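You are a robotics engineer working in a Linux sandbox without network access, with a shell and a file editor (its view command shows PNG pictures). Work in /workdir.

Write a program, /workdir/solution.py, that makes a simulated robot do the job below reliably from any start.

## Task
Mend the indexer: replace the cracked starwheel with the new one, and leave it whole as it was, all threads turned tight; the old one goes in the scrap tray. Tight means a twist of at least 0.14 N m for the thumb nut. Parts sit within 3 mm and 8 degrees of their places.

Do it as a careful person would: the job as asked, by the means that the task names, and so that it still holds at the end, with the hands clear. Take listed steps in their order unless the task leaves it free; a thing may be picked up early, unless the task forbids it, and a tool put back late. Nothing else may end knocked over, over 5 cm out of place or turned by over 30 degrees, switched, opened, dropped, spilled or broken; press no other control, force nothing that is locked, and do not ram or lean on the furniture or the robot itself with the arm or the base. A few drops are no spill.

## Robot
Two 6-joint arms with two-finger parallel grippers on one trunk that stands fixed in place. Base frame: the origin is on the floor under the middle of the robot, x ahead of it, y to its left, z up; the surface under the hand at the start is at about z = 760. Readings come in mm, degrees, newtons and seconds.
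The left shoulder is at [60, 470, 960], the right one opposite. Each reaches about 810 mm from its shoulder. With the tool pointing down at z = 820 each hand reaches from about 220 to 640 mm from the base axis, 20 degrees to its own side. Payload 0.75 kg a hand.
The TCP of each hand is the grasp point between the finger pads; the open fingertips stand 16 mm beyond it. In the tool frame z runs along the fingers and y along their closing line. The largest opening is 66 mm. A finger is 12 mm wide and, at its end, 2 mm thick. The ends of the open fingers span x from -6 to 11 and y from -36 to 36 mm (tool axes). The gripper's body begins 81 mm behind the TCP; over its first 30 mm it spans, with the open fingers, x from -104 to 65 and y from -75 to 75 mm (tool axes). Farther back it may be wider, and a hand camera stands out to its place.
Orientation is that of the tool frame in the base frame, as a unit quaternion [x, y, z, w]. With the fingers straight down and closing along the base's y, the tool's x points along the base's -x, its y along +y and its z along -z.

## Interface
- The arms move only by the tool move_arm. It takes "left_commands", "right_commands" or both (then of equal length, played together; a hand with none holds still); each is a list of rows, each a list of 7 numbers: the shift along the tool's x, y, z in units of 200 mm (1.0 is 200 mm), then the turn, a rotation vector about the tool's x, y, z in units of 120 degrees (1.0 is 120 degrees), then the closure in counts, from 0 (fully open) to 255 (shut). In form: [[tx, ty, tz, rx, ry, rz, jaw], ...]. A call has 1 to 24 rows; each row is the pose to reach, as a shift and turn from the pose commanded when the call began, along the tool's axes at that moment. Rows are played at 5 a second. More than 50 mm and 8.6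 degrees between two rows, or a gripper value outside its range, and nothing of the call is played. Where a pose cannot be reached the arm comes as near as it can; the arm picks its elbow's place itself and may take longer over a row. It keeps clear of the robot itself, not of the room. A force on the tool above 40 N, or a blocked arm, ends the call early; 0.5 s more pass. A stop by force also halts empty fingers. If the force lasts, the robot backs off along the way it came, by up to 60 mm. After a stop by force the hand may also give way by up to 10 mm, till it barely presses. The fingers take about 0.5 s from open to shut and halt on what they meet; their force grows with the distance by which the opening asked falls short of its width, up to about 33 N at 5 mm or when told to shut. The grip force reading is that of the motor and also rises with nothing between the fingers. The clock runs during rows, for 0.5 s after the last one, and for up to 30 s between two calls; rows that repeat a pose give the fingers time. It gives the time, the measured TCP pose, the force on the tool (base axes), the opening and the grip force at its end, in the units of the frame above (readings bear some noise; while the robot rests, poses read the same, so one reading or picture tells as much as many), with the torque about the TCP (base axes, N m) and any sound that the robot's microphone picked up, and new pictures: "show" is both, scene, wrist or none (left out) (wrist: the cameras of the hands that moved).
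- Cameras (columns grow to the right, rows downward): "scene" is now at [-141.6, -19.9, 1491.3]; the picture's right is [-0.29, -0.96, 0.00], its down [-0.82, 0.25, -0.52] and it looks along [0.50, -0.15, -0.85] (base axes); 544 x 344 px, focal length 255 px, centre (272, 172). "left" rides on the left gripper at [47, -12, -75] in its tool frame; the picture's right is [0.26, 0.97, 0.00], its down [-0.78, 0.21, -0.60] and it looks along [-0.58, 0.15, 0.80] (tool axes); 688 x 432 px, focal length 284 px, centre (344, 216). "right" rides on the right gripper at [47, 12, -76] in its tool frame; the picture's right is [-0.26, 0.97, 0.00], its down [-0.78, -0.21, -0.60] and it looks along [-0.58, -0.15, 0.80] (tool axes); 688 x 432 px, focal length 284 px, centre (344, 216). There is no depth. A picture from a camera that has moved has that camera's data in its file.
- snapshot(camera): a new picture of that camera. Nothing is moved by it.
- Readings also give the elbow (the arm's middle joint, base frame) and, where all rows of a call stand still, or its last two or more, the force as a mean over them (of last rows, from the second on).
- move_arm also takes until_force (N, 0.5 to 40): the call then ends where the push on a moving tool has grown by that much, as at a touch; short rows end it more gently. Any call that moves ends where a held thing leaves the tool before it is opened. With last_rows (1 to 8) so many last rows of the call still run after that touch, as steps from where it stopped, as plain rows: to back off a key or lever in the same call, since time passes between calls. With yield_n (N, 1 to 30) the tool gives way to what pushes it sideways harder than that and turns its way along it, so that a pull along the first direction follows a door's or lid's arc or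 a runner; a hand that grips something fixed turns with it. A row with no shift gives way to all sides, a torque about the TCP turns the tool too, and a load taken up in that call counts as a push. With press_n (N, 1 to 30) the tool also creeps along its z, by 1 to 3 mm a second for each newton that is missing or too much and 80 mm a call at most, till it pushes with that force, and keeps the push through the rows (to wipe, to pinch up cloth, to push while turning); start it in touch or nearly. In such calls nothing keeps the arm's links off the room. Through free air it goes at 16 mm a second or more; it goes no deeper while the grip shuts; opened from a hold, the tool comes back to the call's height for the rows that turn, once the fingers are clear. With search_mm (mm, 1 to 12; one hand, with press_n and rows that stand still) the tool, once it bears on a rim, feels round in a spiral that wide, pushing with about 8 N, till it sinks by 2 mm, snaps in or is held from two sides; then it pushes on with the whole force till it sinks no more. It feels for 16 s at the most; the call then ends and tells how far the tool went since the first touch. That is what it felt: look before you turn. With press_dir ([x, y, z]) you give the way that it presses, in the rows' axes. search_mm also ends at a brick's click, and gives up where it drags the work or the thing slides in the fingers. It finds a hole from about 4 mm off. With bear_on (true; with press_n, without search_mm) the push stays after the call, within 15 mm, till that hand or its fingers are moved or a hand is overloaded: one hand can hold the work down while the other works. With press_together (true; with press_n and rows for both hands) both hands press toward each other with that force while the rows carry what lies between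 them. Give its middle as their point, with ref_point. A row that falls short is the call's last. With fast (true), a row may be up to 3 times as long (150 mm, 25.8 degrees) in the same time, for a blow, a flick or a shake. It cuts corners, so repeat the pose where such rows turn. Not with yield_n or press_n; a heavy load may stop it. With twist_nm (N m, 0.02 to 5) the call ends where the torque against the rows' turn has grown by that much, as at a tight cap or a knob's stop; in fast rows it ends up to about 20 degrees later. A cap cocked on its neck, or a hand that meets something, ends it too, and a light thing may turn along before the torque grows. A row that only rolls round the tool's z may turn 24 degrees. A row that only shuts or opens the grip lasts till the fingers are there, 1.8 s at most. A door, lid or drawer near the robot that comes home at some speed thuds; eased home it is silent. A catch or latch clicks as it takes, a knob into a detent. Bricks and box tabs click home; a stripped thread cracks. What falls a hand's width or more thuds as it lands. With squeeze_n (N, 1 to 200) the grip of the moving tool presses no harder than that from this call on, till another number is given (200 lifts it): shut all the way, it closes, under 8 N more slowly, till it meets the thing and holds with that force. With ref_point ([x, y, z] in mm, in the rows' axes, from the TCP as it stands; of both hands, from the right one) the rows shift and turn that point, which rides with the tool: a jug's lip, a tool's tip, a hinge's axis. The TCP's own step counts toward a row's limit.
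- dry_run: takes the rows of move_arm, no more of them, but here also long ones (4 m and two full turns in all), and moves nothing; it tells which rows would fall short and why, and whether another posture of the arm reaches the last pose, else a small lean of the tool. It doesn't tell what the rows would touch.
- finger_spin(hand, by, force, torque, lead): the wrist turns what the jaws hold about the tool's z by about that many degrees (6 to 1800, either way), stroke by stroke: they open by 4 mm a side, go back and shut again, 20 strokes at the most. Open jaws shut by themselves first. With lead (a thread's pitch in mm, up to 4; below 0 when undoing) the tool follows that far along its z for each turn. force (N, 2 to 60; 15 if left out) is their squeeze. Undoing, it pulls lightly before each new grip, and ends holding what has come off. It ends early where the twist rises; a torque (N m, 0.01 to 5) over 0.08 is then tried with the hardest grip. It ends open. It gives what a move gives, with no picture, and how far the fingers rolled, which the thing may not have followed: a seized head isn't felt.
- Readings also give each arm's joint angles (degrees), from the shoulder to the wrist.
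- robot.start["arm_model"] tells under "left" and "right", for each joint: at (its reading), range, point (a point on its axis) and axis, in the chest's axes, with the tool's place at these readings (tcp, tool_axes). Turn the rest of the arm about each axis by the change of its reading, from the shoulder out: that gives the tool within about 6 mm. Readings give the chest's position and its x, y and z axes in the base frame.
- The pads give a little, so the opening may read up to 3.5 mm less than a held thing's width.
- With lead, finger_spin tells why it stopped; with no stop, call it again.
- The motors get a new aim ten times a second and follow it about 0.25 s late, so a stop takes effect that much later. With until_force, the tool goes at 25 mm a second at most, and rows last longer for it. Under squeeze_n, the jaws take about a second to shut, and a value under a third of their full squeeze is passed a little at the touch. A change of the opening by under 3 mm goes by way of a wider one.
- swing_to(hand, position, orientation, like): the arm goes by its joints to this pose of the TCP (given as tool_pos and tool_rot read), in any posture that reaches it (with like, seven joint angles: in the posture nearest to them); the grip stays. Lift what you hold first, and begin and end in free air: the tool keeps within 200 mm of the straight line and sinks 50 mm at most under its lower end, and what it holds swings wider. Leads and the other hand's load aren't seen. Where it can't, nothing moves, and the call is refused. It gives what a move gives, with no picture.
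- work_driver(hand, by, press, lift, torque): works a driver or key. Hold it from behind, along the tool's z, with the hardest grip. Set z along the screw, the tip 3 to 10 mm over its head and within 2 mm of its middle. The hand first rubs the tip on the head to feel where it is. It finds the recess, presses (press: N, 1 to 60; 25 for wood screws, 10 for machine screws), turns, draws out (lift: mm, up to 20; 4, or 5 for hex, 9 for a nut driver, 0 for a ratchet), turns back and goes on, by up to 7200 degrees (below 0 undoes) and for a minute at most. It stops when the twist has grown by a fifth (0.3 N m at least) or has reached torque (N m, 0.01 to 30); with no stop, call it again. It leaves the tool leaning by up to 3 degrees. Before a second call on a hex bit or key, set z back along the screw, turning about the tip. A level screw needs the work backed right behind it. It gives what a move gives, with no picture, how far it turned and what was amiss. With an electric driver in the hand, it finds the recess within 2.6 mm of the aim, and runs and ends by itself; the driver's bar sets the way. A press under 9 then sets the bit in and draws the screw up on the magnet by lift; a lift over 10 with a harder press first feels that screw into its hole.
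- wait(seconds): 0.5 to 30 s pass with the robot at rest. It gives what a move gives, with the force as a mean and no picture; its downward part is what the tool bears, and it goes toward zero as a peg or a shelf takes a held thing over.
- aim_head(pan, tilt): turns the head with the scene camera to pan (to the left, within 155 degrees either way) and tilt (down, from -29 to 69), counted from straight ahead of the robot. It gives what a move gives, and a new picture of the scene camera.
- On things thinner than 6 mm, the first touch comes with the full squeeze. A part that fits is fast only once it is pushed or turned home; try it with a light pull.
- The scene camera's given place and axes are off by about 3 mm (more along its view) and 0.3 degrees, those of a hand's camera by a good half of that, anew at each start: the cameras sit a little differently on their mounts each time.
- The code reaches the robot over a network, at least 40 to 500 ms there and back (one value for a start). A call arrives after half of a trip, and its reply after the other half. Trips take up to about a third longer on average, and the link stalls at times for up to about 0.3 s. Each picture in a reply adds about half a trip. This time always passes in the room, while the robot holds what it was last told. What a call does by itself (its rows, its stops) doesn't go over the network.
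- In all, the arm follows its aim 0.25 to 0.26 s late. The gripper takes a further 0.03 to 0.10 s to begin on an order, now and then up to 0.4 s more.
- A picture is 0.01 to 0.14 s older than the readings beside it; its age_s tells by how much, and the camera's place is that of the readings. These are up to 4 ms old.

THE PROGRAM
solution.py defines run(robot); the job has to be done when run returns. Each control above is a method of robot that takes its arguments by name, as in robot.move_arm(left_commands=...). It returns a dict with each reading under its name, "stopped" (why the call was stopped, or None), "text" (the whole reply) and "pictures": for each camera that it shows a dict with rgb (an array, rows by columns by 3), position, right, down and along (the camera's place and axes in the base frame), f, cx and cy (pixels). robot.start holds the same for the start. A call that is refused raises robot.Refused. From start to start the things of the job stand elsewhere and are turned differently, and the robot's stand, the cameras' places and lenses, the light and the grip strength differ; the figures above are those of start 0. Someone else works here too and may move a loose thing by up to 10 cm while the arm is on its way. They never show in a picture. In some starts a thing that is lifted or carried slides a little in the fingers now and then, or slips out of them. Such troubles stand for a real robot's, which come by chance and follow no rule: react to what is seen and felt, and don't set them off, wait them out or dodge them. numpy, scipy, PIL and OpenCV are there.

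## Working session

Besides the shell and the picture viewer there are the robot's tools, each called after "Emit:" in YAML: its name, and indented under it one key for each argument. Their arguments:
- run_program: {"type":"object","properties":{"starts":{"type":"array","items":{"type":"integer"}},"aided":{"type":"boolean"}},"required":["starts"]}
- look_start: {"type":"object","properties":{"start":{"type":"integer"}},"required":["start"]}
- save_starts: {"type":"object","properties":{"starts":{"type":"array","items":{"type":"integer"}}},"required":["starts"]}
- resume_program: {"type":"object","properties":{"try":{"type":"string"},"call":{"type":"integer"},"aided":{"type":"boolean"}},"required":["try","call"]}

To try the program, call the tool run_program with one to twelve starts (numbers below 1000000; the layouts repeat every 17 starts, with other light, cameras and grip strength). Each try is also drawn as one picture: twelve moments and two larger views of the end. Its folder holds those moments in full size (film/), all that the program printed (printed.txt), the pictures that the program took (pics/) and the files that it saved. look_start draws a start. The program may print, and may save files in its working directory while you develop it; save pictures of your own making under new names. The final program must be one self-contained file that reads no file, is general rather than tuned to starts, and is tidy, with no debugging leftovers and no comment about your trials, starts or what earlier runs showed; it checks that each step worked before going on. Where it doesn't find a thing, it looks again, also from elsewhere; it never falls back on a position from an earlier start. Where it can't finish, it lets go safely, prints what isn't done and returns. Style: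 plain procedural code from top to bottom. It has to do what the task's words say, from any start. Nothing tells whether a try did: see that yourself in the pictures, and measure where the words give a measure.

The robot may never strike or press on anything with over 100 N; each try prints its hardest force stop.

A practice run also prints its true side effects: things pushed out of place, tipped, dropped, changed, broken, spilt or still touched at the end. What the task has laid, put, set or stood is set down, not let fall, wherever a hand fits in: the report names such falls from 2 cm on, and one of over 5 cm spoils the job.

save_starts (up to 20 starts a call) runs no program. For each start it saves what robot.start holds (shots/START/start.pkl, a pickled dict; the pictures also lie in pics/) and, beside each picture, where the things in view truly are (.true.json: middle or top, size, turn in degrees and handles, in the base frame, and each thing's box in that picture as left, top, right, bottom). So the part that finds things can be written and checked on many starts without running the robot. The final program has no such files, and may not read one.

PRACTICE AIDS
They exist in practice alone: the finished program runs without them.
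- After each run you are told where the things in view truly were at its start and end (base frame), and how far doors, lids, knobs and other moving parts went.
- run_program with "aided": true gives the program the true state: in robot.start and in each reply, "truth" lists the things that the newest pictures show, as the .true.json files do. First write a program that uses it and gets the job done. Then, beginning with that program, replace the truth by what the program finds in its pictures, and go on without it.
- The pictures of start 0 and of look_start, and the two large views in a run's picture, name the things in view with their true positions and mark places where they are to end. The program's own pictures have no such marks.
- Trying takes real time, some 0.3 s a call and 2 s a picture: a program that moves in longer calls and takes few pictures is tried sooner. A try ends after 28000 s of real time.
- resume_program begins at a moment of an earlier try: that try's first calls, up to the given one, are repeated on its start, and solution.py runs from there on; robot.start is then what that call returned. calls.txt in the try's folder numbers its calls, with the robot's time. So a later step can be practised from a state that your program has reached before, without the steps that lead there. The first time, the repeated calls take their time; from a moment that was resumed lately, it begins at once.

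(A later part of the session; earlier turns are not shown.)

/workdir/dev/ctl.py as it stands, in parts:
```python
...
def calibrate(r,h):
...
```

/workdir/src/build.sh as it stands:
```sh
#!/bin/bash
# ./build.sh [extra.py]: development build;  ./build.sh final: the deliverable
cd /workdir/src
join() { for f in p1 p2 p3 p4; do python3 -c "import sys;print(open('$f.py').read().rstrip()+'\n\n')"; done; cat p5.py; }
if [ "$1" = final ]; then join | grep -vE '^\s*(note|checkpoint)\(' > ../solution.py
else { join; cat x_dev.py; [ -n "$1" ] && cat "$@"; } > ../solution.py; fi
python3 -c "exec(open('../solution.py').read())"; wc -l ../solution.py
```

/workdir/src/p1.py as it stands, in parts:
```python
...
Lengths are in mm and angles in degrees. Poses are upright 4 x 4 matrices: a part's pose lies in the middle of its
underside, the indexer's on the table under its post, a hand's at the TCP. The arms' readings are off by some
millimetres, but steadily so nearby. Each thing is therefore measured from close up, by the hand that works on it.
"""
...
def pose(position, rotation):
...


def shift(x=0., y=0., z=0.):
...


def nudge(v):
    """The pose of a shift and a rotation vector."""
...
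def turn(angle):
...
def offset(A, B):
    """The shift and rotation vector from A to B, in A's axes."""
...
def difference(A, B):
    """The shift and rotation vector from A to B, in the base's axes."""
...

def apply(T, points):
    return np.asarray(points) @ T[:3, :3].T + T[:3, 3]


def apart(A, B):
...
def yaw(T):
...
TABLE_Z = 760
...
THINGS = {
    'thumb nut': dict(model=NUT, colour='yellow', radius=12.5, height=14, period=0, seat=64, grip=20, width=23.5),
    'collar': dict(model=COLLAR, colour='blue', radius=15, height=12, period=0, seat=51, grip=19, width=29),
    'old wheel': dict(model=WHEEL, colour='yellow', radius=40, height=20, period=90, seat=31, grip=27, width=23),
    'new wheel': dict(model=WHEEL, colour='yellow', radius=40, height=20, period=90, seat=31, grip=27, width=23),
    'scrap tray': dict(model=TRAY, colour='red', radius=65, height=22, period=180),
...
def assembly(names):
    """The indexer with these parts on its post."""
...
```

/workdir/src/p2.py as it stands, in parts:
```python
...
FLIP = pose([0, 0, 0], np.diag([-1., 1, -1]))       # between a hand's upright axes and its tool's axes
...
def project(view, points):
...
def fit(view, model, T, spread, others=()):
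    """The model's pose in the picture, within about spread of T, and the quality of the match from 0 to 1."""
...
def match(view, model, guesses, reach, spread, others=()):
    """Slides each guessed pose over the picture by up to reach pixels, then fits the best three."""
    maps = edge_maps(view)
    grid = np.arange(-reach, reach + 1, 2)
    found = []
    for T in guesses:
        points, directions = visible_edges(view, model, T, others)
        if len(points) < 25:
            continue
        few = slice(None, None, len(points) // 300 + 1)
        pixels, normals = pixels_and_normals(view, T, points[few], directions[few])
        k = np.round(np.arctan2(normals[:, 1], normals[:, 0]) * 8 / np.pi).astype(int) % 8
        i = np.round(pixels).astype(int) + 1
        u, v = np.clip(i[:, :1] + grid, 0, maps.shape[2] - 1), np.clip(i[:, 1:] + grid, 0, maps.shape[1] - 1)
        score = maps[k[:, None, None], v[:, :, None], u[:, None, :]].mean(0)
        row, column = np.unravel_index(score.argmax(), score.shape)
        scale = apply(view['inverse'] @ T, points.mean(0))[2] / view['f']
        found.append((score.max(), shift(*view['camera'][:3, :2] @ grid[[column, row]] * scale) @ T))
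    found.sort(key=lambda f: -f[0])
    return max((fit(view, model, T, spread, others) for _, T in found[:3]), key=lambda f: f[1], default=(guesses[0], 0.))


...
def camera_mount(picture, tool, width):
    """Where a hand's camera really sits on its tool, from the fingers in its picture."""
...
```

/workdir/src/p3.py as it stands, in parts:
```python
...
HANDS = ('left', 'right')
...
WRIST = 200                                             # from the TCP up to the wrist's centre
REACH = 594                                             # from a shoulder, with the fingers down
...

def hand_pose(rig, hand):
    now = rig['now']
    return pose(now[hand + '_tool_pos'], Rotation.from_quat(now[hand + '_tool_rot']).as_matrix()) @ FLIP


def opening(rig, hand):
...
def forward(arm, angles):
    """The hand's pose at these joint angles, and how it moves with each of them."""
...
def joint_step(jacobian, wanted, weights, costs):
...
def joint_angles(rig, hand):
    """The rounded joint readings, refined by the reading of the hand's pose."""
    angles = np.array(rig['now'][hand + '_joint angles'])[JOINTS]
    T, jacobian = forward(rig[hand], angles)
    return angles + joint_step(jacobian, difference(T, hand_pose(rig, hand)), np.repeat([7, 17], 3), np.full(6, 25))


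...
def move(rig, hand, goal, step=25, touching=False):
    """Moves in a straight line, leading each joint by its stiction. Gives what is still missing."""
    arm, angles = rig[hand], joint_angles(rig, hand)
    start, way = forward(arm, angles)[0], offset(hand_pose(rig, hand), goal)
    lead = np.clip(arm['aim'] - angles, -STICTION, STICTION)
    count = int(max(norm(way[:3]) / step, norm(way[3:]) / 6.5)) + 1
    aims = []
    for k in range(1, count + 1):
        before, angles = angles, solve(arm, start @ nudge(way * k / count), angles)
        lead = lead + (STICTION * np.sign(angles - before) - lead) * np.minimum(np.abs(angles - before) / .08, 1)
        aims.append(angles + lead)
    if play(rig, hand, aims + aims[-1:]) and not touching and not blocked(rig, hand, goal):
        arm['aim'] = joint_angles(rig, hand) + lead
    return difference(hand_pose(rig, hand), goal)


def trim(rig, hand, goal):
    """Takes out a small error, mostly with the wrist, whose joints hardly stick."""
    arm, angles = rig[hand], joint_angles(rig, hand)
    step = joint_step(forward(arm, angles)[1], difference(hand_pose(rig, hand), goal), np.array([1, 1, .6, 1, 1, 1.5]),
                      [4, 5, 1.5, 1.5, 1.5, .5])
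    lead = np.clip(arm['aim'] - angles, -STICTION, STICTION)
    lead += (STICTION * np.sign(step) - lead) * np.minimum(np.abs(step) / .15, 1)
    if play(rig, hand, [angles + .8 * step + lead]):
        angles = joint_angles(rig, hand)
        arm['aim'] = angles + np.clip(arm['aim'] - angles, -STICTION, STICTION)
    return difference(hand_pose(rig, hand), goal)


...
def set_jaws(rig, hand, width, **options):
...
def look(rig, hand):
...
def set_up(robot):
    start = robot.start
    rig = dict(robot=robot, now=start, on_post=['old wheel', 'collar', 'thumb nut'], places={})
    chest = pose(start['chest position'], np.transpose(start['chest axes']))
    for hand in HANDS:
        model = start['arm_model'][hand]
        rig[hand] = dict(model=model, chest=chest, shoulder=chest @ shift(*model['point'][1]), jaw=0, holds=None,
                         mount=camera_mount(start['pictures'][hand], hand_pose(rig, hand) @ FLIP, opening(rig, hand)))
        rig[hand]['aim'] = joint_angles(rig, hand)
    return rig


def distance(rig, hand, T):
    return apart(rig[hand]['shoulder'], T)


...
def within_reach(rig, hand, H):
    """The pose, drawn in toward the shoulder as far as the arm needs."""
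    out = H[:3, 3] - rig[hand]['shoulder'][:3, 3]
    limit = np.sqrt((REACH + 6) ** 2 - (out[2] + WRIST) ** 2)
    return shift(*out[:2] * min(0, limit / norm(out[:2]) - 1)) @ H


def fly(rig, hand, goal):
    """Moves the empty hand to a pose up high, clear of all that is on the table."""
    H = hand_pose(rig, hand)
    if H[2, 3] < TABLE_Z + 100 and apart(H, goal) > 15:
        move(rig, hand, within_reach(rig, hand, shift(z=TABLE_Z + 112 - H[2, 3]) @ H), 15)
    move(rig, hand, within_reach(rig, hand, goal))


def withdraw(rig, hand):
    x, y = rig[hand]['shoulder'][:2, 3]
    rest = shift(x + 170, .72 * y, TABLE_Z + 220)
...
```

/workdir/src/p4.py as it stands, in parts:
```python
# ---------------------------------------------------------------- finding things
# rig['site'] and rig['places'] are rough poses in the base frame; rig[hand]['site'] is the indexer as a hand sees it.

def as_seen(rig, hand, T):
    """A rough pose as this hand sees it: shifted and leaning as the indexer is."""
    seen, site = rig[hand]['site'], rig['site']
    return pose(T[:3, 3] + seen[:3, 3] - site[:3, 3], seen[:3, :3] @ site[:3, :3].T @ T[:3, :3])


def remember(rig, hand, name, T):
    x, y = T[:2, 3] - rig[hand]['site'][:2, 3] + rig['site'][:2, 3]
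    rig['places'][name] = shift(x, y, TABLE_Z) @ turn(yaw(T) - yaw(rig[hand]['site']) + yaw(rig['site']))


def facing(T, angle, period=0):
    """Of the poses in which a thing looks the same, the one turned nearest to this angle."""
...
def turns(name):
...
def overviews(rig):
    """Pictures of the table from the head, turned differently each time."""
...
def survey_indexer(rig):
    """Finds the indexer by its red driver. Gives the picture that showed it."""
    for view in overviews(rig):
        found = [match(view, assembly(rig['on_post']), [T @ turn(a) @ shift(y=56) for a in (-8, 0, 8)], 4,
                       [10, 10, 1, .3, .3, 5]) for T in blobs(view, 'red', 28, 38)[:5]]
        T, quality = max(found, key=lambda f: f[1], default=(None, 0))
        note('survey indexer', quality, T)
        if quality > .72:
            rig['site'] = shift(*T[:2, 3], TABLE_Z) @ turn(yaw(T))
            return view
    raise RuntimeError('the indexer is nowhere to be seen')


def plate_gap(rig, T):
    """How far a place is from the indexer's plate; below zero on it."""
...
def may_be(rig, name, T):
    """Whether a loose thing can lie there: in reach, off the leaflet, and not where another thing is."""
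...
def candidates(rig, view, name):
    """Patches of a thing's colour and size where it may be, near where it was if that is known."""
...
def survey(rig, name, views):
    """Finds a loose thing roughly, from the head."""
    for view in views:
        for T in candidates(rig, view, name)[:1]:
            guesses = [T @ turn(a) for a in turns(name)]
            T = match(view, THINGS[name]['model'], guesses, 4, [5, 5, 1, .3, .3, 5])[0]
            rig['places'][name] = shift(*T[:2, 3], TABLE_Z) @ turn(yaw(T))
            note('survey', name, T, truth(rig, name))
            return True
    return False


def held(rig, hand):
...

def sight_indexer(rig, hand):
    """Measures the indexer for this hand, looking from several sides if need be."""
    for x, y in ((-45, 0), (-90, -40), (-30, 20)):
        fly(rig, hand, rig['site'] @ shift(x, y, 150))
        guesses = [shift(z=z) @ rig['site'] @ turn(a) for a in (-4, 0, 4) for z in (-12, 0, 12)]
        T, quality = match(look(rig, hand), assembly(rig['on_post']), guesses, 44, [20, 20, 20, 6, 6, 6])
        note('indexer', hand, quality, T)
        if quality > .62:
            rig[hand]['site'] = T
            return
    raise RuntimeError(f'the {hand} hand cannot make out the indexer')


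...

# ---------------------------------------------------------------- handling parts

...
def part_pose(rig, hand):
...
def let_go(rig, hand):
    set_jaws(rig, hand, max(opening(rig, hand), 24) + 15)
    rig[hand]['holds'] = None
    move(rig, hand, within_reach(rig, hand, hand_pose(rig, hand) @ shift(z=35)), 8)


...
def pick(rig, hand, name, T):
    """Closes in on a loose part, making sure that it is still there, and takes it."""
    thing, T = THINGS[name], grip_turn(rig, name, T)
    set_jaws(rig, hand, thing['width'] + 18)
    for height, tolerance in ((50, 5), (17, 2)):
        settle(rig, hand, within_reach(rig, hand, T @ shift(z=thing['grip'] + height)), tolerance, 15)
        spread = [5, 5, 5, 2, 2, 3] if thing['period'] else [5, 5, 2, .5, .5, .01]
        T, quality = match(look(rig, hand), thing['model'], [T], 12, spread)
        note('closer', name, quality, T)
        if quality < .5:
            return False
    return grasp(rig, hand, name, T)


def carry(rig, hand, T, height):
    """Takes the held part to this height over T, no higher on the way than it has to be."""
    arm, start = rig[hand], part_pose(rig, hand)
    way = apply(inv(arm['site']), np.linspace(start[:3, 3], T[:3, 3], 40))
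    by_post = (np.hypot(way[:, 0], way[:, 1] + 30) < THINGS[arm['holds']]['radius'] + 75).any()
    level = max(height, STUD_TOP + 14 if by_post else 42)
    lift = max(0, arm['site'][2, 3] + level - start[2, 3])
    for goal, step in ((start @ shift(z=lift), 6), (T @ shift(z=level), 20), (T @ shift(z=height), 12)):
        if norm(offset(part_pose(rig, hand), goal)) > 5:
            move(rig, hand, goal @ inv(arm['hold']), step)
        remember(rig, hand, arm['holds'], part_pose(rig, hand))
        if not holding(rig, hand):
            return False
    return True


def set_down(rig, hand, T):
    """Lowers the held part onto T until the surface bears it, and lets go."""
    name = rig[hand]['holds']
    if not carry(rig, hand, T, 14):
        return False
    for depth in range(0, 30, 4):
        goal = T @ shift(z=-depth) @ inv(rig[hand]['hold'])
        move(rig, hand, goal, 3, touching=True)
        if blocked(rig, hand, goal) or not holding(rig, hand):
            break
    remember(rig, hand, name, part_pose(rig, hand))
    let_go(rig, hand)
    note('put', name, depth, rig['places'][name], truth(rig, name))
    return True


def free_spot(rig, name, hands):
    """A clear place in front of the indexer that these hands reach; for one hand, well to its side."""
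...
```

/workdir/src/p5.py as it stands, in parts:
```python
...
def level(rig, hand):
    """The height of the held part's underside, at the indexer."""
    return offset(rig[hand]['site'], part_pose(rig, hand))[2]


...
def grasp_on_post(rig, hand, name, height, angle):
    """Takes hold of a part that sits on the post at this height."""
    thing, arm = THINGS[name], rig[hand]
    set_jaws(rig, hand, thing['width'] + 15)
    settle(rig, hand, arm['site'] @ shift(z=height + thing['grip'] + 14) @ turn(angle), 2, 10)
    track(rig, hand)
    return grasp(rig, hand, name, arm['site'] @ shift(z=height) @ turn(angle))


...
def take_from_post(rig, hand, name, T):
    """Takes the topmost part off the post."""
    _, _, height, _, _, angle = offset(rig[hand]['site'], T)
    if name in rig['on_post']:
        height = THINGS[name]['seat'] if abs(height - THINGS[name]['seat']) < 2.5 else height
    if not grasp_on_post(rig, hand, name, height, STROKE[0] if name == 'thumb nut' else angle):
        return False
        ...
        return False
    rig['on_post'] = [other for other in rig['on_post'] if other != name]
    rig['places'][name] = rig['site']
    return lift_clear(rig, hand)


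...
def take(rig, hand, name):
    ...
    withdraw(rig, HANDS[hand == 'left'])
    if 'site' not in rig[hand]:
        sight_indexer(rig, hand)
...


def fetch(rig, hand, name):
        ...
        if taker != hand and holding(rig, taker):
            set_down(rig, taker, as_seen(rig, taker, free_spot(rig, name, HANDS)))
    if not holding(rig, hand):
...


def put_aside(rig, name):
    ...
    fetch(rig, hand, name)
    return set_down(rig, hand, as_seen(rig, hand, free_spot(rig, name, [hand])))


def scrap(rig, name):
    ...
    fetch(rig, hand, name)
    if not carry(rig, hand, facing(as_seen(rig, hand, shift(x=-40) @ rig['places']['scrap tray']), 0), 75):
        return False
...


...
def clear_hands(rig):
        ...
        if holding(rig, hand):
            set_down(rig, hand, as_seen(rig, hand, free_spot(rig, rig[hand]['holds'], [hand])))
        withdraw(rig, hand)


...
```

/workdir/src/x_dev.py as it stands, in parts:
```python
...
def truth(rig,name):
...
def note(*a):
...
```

View /workdir/pics/m1.png

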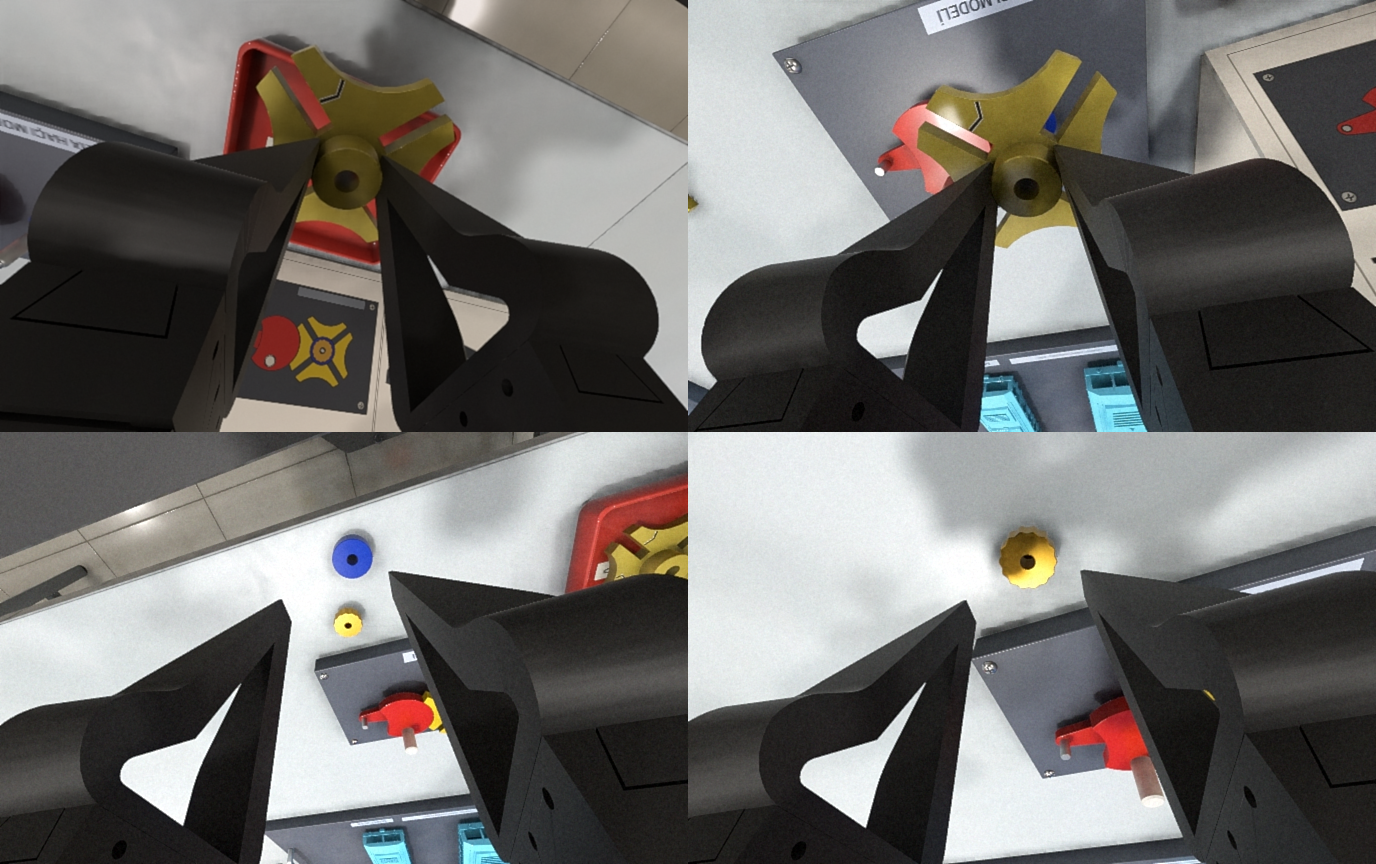

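```bash
cd /workdir/src && cp -r . ../src_v1 && python3 - <<'E'
import re
def sub(f, a, b, n=1):
    s=open(f).read(); assert s.count(a)>=1, (f,a); 
    if n==1: assert s.count(a)==1,(f,a,s.count(a))
    open(f,'w').write(s.replace(a,b))

sub('p1.py','''underside, the indexer's on the table under its post, a hand's at the TCP. The arms' readings are off by some
millimetres, but steadily so nearby. Each thing is therefore measured from close up, by the hand that works on it.''',
'''underside, the indexer's on the table under its post, a hand's at the TCP. The arms' readings are off by some
millimetres and degrees. Each hand therefore measures its own error against the indexer, whenever it sees it.''')
sub('p1.py','''def apply(T, points):''','''def amend(T, v):
    """The pose, shifted and turned about its own origin by a difference."""
    return pose(T[:3, 3] + v[:3], nudge(v)[:3, :3] @ T[:3, :3])


def apply(T, points):''')
sub('p2.py','''        scale = apply(view['inverse'] @ T, points.mean(0))[2] / view['f']
        found.append((score.max(), shift(*view['camera'][:3, :2] @ grid[[column, row]] * scale) @ T))''',
'''        middle = apply(T, points.mean(0))
        pixel = project(view, [middle])[0] + grid[[column, row]]
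        ray = view['camera'][:3, :3] @ [*(pixel - view['centre']), view['f']]
        way = view['camera'][:3, 3] - middle
        found.append((score.max(), shift(*(way - ray * way[2] / ray[2])) @ T))''')
sub('p2.py','"""Slides each guessed pose over the picture by up to reach pixels, then fits the best three."""',
 '"""Slides each guessed pose about on its level, by up to reach pixels, then fits the best three."""')

sub('p3.py','''def hand_pose(rig, hand):
    now = rig['now']
    return pose(now[hand + '_tool_pos'], Rotation.from_quat(now[hand + '_tool_rot']).as_matrix()) @ FLIP
''','''def read_pose(rig, hand):
    now = rig['now']
    return pose(now[hand + '_tool_pos'], Rotation.from_quat(now[hand + '_tool_rot']).as_matrix()) @ FLIP


def hand_pose(rig, hand):
    return amend(read_pose(rig, hand), rig[hand]['error'])


def as_read(rig, hand, H):
    """What the hand reads when it is at this pose."""
    return amend(H, -rig[hand]['error'])
''')
sub('p3.py','difference(T, hand_pose(rig, hand)), np.repeat','difference(T, read_pose(rig, hand)), np.repeat')
sub('p3.py','''    arm, angles = rig[hand], joint_angles(rig, hand)
    start, way = forward(arm, angles)[0], offset(hand_pose(rig, hand), goal)
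''','''    H = hand_pose(rig, hand)
    if apart(H, goal) > 120:            # the arm sags as it reaches out, so long ways go in parts
        move(rig, hand, amend(H, difference(H, goal) * (1 - 80 / apart(H, goal))), step)
        if rig['now']['stopped']:
            return difference(hand_pose(rig, hand), goal)
    arm, angles = rig[hand], joint_angles(rig, hand)
    start, way = forward(arm, angles)[0], offset(read_pose(rig, hand), as_read(rig, hand, goal))
''')
sub('p3.py','''    step = joint_step(forward(arm, angles)[1], difference(hand_pose(rig, hand), goal), np.array([1, 1, .6, 1, 1, 1.5]),
                      [4, 5, 1.5, 1.5, 1.5, .5])
''','''    miss = difference(read_pose(rig, hand), as_read(rig, hand, goal))
    step = joint_step(forward(arm, angles)[1], miss, np.array([1, 1, .6, 1, 1, 1.5]), [4, 5, 1.5, 1.5, 1.5, .5])
''')
sub('p3.py','''        rig[hand] = dict(model=model, chest=chest, shoulder=chest @ shift(*model['point'][1]), jaw=0, holds=None,
                         mount=camera_mount(start['pictures'][hand], hand_pose(rig, hand) @ FLIP, opening(rig, hand)))
''','''        mount = camera_mount(start['pictures'][hand], read_pose(rig, hand) @ FLIP, opening(rig, hand))
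        rig[hand] = dict(model=model, chest=chest, shoulder=chest @ shift(*model['point'][1]), mount=mount,
                         error=np.zeros(6), jaw=0, holds=None)
''')
sub('p3.py','''def distance(rig, hand, T):
    return apart(rig[hand]['shoulder'], T)
''','''def distance(rig, hand, T):
    return apart(rig[hand]['shoulder'], T)
''')
sub('p3.py','''    out = H[:3, 3] - rig[hand]['shoulder'][:3, 3]
    limit = np.sqrt((REACH + 6) ** 2 - (out[2] + WRIST) ** 2)
''','''    out = apply(as_read(rig, hand, H), [0, 0, WRIST]) - rig[hand]['shoulder'][:3, 3]
    limit = np.sqrt((REACH + 6) ** 2 - out[2] ** 2)
''')

sub('p4.py','''# rig['site'] and rig['places'] are rough poses in the base frame; rig[hand]['site'] is the indexer as a hand sees it.

def as_seen(rig, hand, T):
    """A rough pose as this hand sees it: shifted and leaning as the indexer is."""
    seen, site = rig[hand]['site'], rig['site']
    return pose(T[:3, 3] + seen[:3, 3] - site[:3, 3], seen[:3, :3] @ site[:3, :3].T @ T[:3, :3])


def remember(rig, hand, name, T):
    x, y = T[:2, 3] - rig[hand]['site'][:2, 3] + rig['site'][:2, 3]
    rig['places'][name] = shift(x, y, TABLE_Z) @ turn(yaw(T) - yaw(rig[hand]['site']) + yaw(rig['site']))
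''','''# rig['site'] is the indexer's pose; rig['places'] holds where each loose thing was last seen or let go.

def on_table(T):
    return shift(*T[:2, 3], TABLE_Z) @ turn(yaw(T))
''')
sub('p4.py',"rig['site'] = shift(*T[:2, 3], TABLE_Z) @ turn(yaw(T))","rig['site'] = on_table(T)")
sub('p4.py',"rig['places'][name] = shift(*T[:2, 3], TABLE_Z) @ turn(yaw(T))","rig['places'][name] = on_table(T)")
s=open('p4.py').read()
a=s.index('def sight_indexer'); b=s.index('# ---------------------------------------------------------------- handling parts')
s=s[:a]+'''def calibrate(rig, hand, view, seen):
    """Corrects the hand's pose and its picture by where it saw the indexer."""
    fix = rig['site'] @ inv(seen)
    rig[hand]['error'] = difference(read_pose(rig, hand), fix @ hand_pose(rig, hand))
    view.update(camera=fix @ view['camera'], inverse=inv(fix @ view['camera']))


def sight_indexer(rig, hand):
    """Finds the indexer with this hand's camera, looking from several sides if need be."""
    model, spread = assembly(rig['on_post']), [20, 20, 20, 6, 6, 6]
    for x, y in ((-45, 0), (-90, -40), (-30, 20)):
        fly(rig, hand, rig['site'] @ shift(x, y, 150))
        view = look(rig, hand)
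        guesses = [shift(z=z) @ rig['site'] @ turn(a) for a in (-6, -2, 2, 6) for z in (-12, 0, 12)]
        T, quality = fit(view, model, match(view, model, guesses, 44, spread)[0], spread)
        note('indexer', hand, quality, T)
        if quality > .62:
            calibrate(rig, hand, view, T)
            return
    raise RuntimeError(f'the {hand} hand cannot make out the indexer')


def sight(rig, hand, name):
    """The pose of a loose thing in one picture of the hand's camera, or None."""
    thing, view = THINGS[name], look(rig, hand)
    spread = [10, 10, 12, 4, 4, 6] if 'wheel' in name else [10, 10, 4, .7, .7, 6 if thing['period'] else .01]
    for spot in [rig['places'][name]] + candidates(rig, view, name)[:3]:
        heights = (0, 18.6, 38.8) if plate_gap(rig, spot) < 8 else (0,)
        guesses = [spot @ shift(z=z) @ turn(a) for z in heights for a in turns(name)]
        T, quality = match(view, thing['model'], guesses, 20 + int(thing['radius'] / 2), spread, held(rig, hand))
        note('sight', name, quality, T, truth(rig, name))
        if quality > .66 and may_be(rig, name, T):
            rig['places'][name] = on_table(T)
            return T
    return None


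def locate(rig, hand, name):
    """Looks for a loose part where it was last seen, then round about, then from the head."""
    for x, y in ((-10, 0), (-50, 60), (-50, -60)):
        fly(rig, hand, facing(shift(x, y, 125) @ rig['places'][name], 0))
        T = sight(rig, hand, name)
        if T is not None:
            return T
    survey(rig, name, overviews(rig))
    return None


def track(rig, hand):
    """Measures the held part and the hand's error anew, close to the indexer."""
    arm, view = rig[hand], look(rig, hand)
    if arm['holds']:
        thing, H = THINGS[arm['holds']], hand_pose(rig, hand)
        spread = [3, 1, 3, 1, 4, 4 if thing['period'] else .01]
        T, quality = fit(view, thing['model'], H @ arm['hold'], spread)
        if quality < .7:
            guesses = [H @ arm['hold'] @ nudge([0, 0, z, 0, pitch, 0]) @ turn((a + 45) % 90 - 45)
                       for z in (0, -4) for pitch in (-8, 0, 8) for a in turns(arm['holds'])]
            U, better = match(view, thing['model'], guesses, 12, spread)
            T, quality = (U, better) if better > quality + .08 else (T, quality)
        note('held', quality, inv(H) @ T)
        if quality > .4:
            arm['hold'] = inv(H) @ T
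    model, spread = assembly(rig['on_post']), [4, 4, 4, 1.5, 1.5, 1.5]
    T, quality = fit(view, model, rig['site'], spread, held(rig, hand))
    if quality < .6:
        U, better = match(view, model, [rig['site'] @ shift(z=z) for z in (-5, 0, 5)], 16, spread, held(rig, hand))
        T, quality = (U, better) if better > quality + .08 else (T, quality)
    if quality > .5:
        calibrate(rig, hand, view, T)
    note('site', quality, inv(rig['site']) @ T, arm['error'])
    return view


def sight_on_post(rig, hand, name):
    """The pose of a part that sits on the post, above the others, or None."""
    thing, site = THINGS[name], rig['site']
    if norm(offset(site @ shift(z=100), hand_pose(rig, hand))[:3]) > 25:
        fly(rig, hand, site @ shift(-10, 0, 115))
    view = track(rig, hand)
    below = [(assembly([other for other in rig['on_post'] if other != name]), site)]
    heights = [thing['seat']] + [z for z in (38.8, 63.5, 70) if z > thing['seat'] + 3]
    guesses = [site @ shift(z=z) @ turn(a) for z in heights for a in turns(name)]
    T, quality = match(view, thing['model'], guesses, 0, [.5, .5, 3, .5, .5, 4 if thing['period'] else .01], below)
    note('on post', name, quality, inv(site) @ T, truth(rig, name))
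    return facing(T, yaw(site), thing['period']) if quality > .5 else None


'''+s[b:]
open('p4.py','w').write(s)
sub('p4.py','''        spread = [5, 5, 5, 2, 2, 3] if thing['period'] else [5, 5, 2, .5, .5, .01]
        T, quality = match(look(rig, hand), thing['model'], [T], 12, spread)
''','''        spread = [5, 5, 5, 2, 2, 3] if thing['period'] else [5, 5, 3, .5, .5, .01]
        T, quality = match(look(rig, hand), thing['model'], [T @ shift(z=z) for z in (0, -5, 5)], 14, spread)
''')
sub('p4.py',"way = apply(inv(arm['site']), np.linspace","way = apply(inv(rig['site']), np.linspace")
sub('p4.py',"lift = max(0, arm['site'][2, 3] + level - start[2, 3])","lift = max(0, TABLE_Z + level - start[2, 3])")
sub('p4.py',"(start @ shift(z=lift), 6)","(shift(z=lift) @ start, 6)")
sub('p4.py',"remember(rig, hand, arm['holds'], part_pose(rig, hand))","rig['places'][arm['holds']] = on_table(part_pose(rig, hand))")
sub('p4.py',"remember(rig, hand, name, part_pose(rig, hand))","rig['places'][name] = on_table(part_pose(rig, hand))")
sub('p4.py',"hand_pose(rig, hand) @ shift(z=35)), 8)","shift(z=35) @ hand_pose(rig, hand)), 8)")

s=open('p5.py').read()
s=s.replace("rig[hand]['site']","rig['site']").replace("arm['site']","rig['site']")
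s=s.replace("as_seen(rig, taker, free_spot(rig, name, HANDS))","free_spot(rig, name, HANDS)")
s=s.replace("as_seen(rig, hand, free_spot(rig, name, [hand]))","free_spot(rig, name, [hand])")
s=s.replace("as_seen(rig, hand, free_spot(rig, rig[hand]['holds'], [hand]))","free_spot(rig, rig[hand]['holds'], [hand])")
s=s.replace("facing(as_seen(rig, hand, shift(x=-40) @ rig['places']['scrap tray']), 0), 75)","facing(shift(-5, -95) @ rig['places']['scrap tray'], 0), 60)")
s=s.replace("if 'site' not in rig[hand]:","if not rig[hand]['error'].any():")
s=s.replace('''    """The height of the held part's underside, at the indexer."""
    return offset(rig['site'], part_pose(rig, hand))[2]''','''    """The height of the held part's underside over the table."""
    return part_pose(rig, hand)[2, 3] - TABLE_Z''')
s=s.replace('''    way = rig['site'][:3, 2] * (height - level(rig, hand))
    move(rig, hand, shift(*way) @ hand_pose(rig, hand), step, touching=True)''','''    move(rig, hand, shift(z=height - level(rig, hand)) @ hand_pose(rig, hand), step, touching=True)''')
s=s.replace("apart(np.eye(4), inv(rig['site']) @ part_pose(rig, hand)) < 1.2","apart(rig['site'], part_pose(rig, hand)) < 1.2")
s=s.replace('''    thing, arm = THINGS[name], rig[hand]
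    set_jaws(rig, hand, thing['width'] + 15)''','''    thing = THINGS[name]
    set_jaws(rig, hand, thing['width'] + 15)''')
open('p5.py','w').write(s)
E
grep -n "as_seen\|remember\|\]\['site'\]\|arm\['site'\]" p*.py; ./build.sh
```

```text
1165 ../solution.py
```

Emit:
run_program:
  starts: [4,6]
  aided: true

```text
start 4: the program ran to its end; ended at 637 s after 431 calls; force stops 0; side effects: none; picture: runs/016_start4/film.png
truly, at the start (base frame, mm): new starwheel middle [480.0, -241.0, 770.0], turned -161.0 degrees; thrust collar middle [460.0, -38.0, 817.0], turned -90.0 degrees; thumb nut middle [460.0, -38.0, 831.0], turned -90.0 degrees; cracked starwheel middle [460.0, -38.0, 801.0], turned -90.0 degrees; scrap tray top [370.0, 120.0, 764.0], turned -90.0 degrees; scrap tray middle [370.0, 120.0, 771.0], turned -90.0 degrees; driver disc middle [462.0, -95.0, 794.0], turned to 0.0 degrees (shut 0.0, open 360.0); indexer leaflet middle [545.0, 297.0, 893.0], turned -91.0 degrees
truly, at the end (base frame, mm): new starwheel middle [460.0, -38.0, 801.0], turned -89.0 degrees; thrust collar middle [460.0, -38.0, 817.0], turned -90.0 degrees; cracked starwheel middle [373.0, 114.0, 774.0], turned -91.0 degrees; scrap tray top [370.0, 120.0, 764.0], turned -90.0 degrees; scrap tray middle [370.0, 120.0, 771.0], turned -90.0 degrees; indexer leaflet middle [545.0, 297.0, 893.0], turned -91.0 degrees; driver disc middle [462.0, -95.0, 794.0], turned to 0.0 degrees (shut 0.0, open 360.0)
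truly, parts that move: driver disc turns from 0 (shut) to 360 (open) degrees: 0 at the start, 0 to 0 on the way, 0 at the end
.    0. ] 
381 sight thumb nut 0.34 [ 461.8 -118.1  798.9   -0.     0.     0. ] 
386 survey thumb nut [497.9 -41.7 760.   -0.    0.   -0. ] 
392 sight thumb nut 0.34 [480.7 -42.  760.    0.   -0.   -0. ] (552.0, -23.0, 0.0, 31.0, 0)
392 sight thumb nut 0.26 [491.6 -45.5 798.5   0.    0.    0. ] (552.0, -23.0, 0.0, 31.0, 0)
394 sight thumb nut 0.49 [498.3 -45.3 759.6  -0.   -0.   -0. ] (552.0, -23.0, 0.0, 31.0, 0)
394 sight thumb nut 0.51 [498.  -45.2 759.8  -0.   -0.   -0. ] (552.0, -23.0, 0.0, 31.0, 0)
394 sight thumb nut 0.00 [402.  137.8 759.7   0.    0.    0. ] (552.0, -23.0, 0.0, 31.0, 0)
394 sight thumb nut 0.00 [ 486.5 -149.5  798.8    0.     0.     0. ] (552.0, -23.0, 0.0, 31.0, 0)
396 sight thumb nut 0.41 [482.5 -33.5 798.6  -0.   -0.   -0. ] 
401 survey thumb nut [504.2 -45.1 759.9   0.   -0.   -0. ] 
407 sight thumb nut 0.25 [492.2 -45.7 799.    0.   -0.   -0. ] (552.0, -23.0, 0.0, 31.0, 0)
407 sight thumb nut 0.26 [488.  -58.9 778.5   0.   -0.    0. ] (552.0, -23.0, 0.0, 31.0, 0)
      408 move r [433.2  -7.  876.4] [ 0.9 -2.3  8.6  0.4 -0.1 -0.1] [4.0, 5.3, 0.2] 54.3
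409 sight thumb nut 0.37 [489.5 -42.1 778.6  -0.    0.   -0. ] (552.0, -23.0, 0.0, 31.0, 0)
409 sight thumb nut 0.48 [449.8 -59.3 799.2   0.    0.    0. ] (552.0, -23.0, 0.0, 31.0, 0)
409 sight thumb nut 0.46 [499.3 -45.9 760.    0.   -0.    0. ] (552.0, -23.0, 0.0, 31.0, 0)
409 sight thumb nut 0.00 [ 494.4 -153.1  778.6    0.     0.     0. ] (552.0, -23.0, 0.0, 31.0, 0)
      410 move r [ 456.4 -108.4  894.3] [-2.3  3.3 -9.3 -0.3  0.4  0.5] [7.4, 7.6, -0.5] 54.3
411 sight thumb nut 0.51 [489.4 -51.5 798.8  -0.   -0.   -0. ] 
411 sight thumb nut 0.33 [460.    3.4 759.7  -0.   -0.   -0. ] 
416 survey thumb nut [504.2 -45.1 759.9   0.   -0.   -0. ] 
422 sight thumb nut 0.29 [492.3 -45.6 798.8  -0.   -0.   -0. ] (552.0, -23.0, 0.0, 31.0, 0)
422 sight thumb nut 0.22 [499.4 -53.8 760.    0.   -0.   -0. ] (552.0, -23.0, 0.0, 31.0, 0)
424 sight thumb nut 0.46 [488.3 -41.4 779.    0.    0.   -0. ] (552.0, -23.0, 0.0, 31.0, 0)
424 sight thumb nut 0.47 [497.2 -44.5 759.9  -0.    0.    0. ] (552.0, -23.0, 0.0, 31.0, 0)
424 sight thumb nut 0.00 [ 486.3 -133.4  798.8    0.     0.     0. ] (552.0, -23.0, 0.0, 31.0, 0)
426 sight thumb nut 0.48 [506.3 -40.5 759.9   0.    0.   -0. ] 
426 sight thumb nut 0.20 [ 454.8 -101.9  760.     0.    -0.    -0. ] 
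431 survey thumb nut [504.2 -45.1 759.9   0.   -0.   -0. ] 
Stopped: the thumb nut could not be picked up. Not done: screwing the thumb nut tight.

start 6: the program ran to its end; ended at 540 s after 372 calls; force stops 0; side effects: none; picture: runs/016_start6/film.png
truly, at the start (base frame, mm): new starwheel middle [438.0, -118.0, 770.0], turned -16.0 degrees; thrust collar middle [410.0, 112.0, 817.0], turned -90.0 degrees; thumb nut middle [410.0, 112.0, 831.0], turned -90.0 degrees; cracked starwheel middle [410.0, 112.0, 801.0], turned -90.0 degrees; scrap tray top [320.0, 270.0, 764.0], turned -90.0 degrees; driver disc middle [412.0, 55.0, 794.0], turned to 0.0 degrees (shut 0.0, open 360.0); scrap tray middle [320.0, 270.0, 771.0], turned -90.0 degrees; indexer leaflet middle [497.0, 426.0, 893.0], turned -89.0 degrees
truly, at the end (base frame, mm): new starwheel middle [410.0, 112.0, 801.0], turned -1.0 degrees; thrust collar middle [410.0, 112.0, 817.0], turned -92.0 degrees; thumb nut middle [410.0, 112.0, 831.0], turned -121.0 degrees; cracked starwheel middle [320.0, 271.0, 774.0], turned -91.0 degrees; scrap tray top [320.0, 270.0, 764.0], turned -90.0 degrees; scrap tray middle [320.0, 270.0, 771.0], turned -90.0 degrees; indexer leaflet middle [497.0, 426.0, 893.0], turned -89.0 degrees; driver disc middle [412.0, 55.0, 794.0], turned to 0.0 degrees (shut 0.0, open 360.0)
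truly, parts that move: driver disc turns from 0 (shut) to 360 (open) degrees: 0 at the start, 0 to 0 on the way, 0 at the end
  -0.1  -0.   -0. ]
296 do up 3 -119.44 [-0.14, 0.13, 0.09] (410.0, 112.0, 68.0, 35.0, 0)
302 grasp thumb nut 23.30 [  0.1   0.  -20.3  -0.1  -0.   -0. ]
303 do up 4 -119.28 [-0.03, 0.23, 0.07] (410.0, 112.0, 68.0, -85.0, 0)
307 grasp thumb nut 23.30 [  0.2   0.  -20.2  -0.2  -0.    0.1]
308 do up 5 -118.84 [-0.04, 0.26, 0.09] (410.0, 112.0, 67.0, 155.0, 0)
311 grasp thumb nut 23.30 [  0.    0.  -20.5  -0.3  -0.    0.1]
312 do up 6 -118.85 [-0.05, 0.28, 0.13] (410.0, 112.0, 67.0, 35.0, 0)
315 grasp thumb nut 23.30 [ -0.2   0.  -20.6  -0.1  -0.1   0.1]
316 do up 7 -119.00 [-0.2, 0.07, 0.08] (410.0, 112.0, 67.0, -85.0, 0)
319 grasp thumb nut 23.30 [  0.3   0.  -20.6  -0.2  -0.    0.3]
320 do up 8 -119.11 [-0.1, 0.23, 0.1] (410.0, 112.0, 66.0, 155.0, 0)
323 grasp thumb nut 23.30 [  0.6   0.  -20.7  -0.3  -0.3   0.2]
324 do up 9 -118.89 [-0.06, 0.2, 0.11] (410.0, 112.0, 66.0, 36.0, 0)
329 grasp thumb nut 23.30 [  0.7   0.  -20.8  -0.4  -0.2   1. ]
330 do up 10 -119.30 [-0.04, 0.02, 0.05] (410.0, 112.0, 66.0, -85.0, 0)
334 grasp thumb nut 23.30 [  0.6   0.  -20.5  -0.3  -0.4   0.2]
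335 do up 11 -119.22 [0.06, 0.06, 0.03] (410.0, 112.0, 65.0, 156.0, 0)
341 grasp thumb nut 23.30 [ -0.6   0.  -20.   -0.1  -0.2  -0. ]
342 do up 12 -119.12 [-0.12, 0.16, 0.11] (410.0, 112.0, 65.0, 35.0, 0)
345 grasp thumb nut 23.30 [  0.5   0.  -20.3  -0.1  -0.3  -0. ]
346 do up 13 -119.12 [0.06, 0.18, 0.05] (410.0, 112.0, 65.0, -84.0, 0)
350 grasp thumb nut 23.30 [  1.    0.  -20.4  -0.1  -0.3   0.4]
351 do up 14 -118.99 [-0.04, 0.27, 0.09] (410.0, 112.0, 64.0, 155.0, 0)
354 grasp thumb nut 23.30 [  0.9   0.  -20.7  -0.3  -0.4   0.3]
355 do up 15 -119.19 [0.02, 0.22, 0.16] (410.0, 112.0, 64.0, 35.0, 0)
358 grasp thumb nut 23.30 [  0.3   0.  -20.6  -0.1  -0.3   0.4]
359 do up 16 -119.40 [-0.08, 0.2, 0.11] (410.0, 112.0, 64.0, -85.0, 0)
362 grasp thumb nut 23.30 [  0.4   0.  -20.3  -0.1  -0.2   0.2]
      STOP 363 stopped in row 8 (left hand): the torque grew by the amount asked; the commanded pose is now the measured one
363 do up 17 -34.66 [-0.05, -0.05, -0.28] (410.0, 112.0, 64.0, -121.0, 0)
364 tighten 0.15 0.09 (410.0, 112.0, 64.0, -121.0, 0)
365 tighten 0.34 0.09 (410.0, 112.0, 64.0, -121.0, 0)
368 site 0.81 [-0.9 -0.4  0.1 -0.1  0.6 -0.1] [ 2.7 -2.2 -0.6  2.  -2.  -1.9]
368 on post thumb nut 0.76 [-0.1 -0.1 62.7  0.  -0.   0. ] (410.0, 112.0, 64.0, -121.0, 0)
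CHECKPOINT screwing the thumb nut tight 368 533.5
The indexer is mended and the cracked starwheel is in the scrap tray.
```

```bash
ls /workdir/runs
```

```text
002_start0
003_start0
004_start0
004_start15
004_start5
004_start6
005_start0
006_start0
007_start0
008_start0
009_start0
011_start0
012_start0
013_start0
014_start0
015_start1
016_start4
016_start6
```

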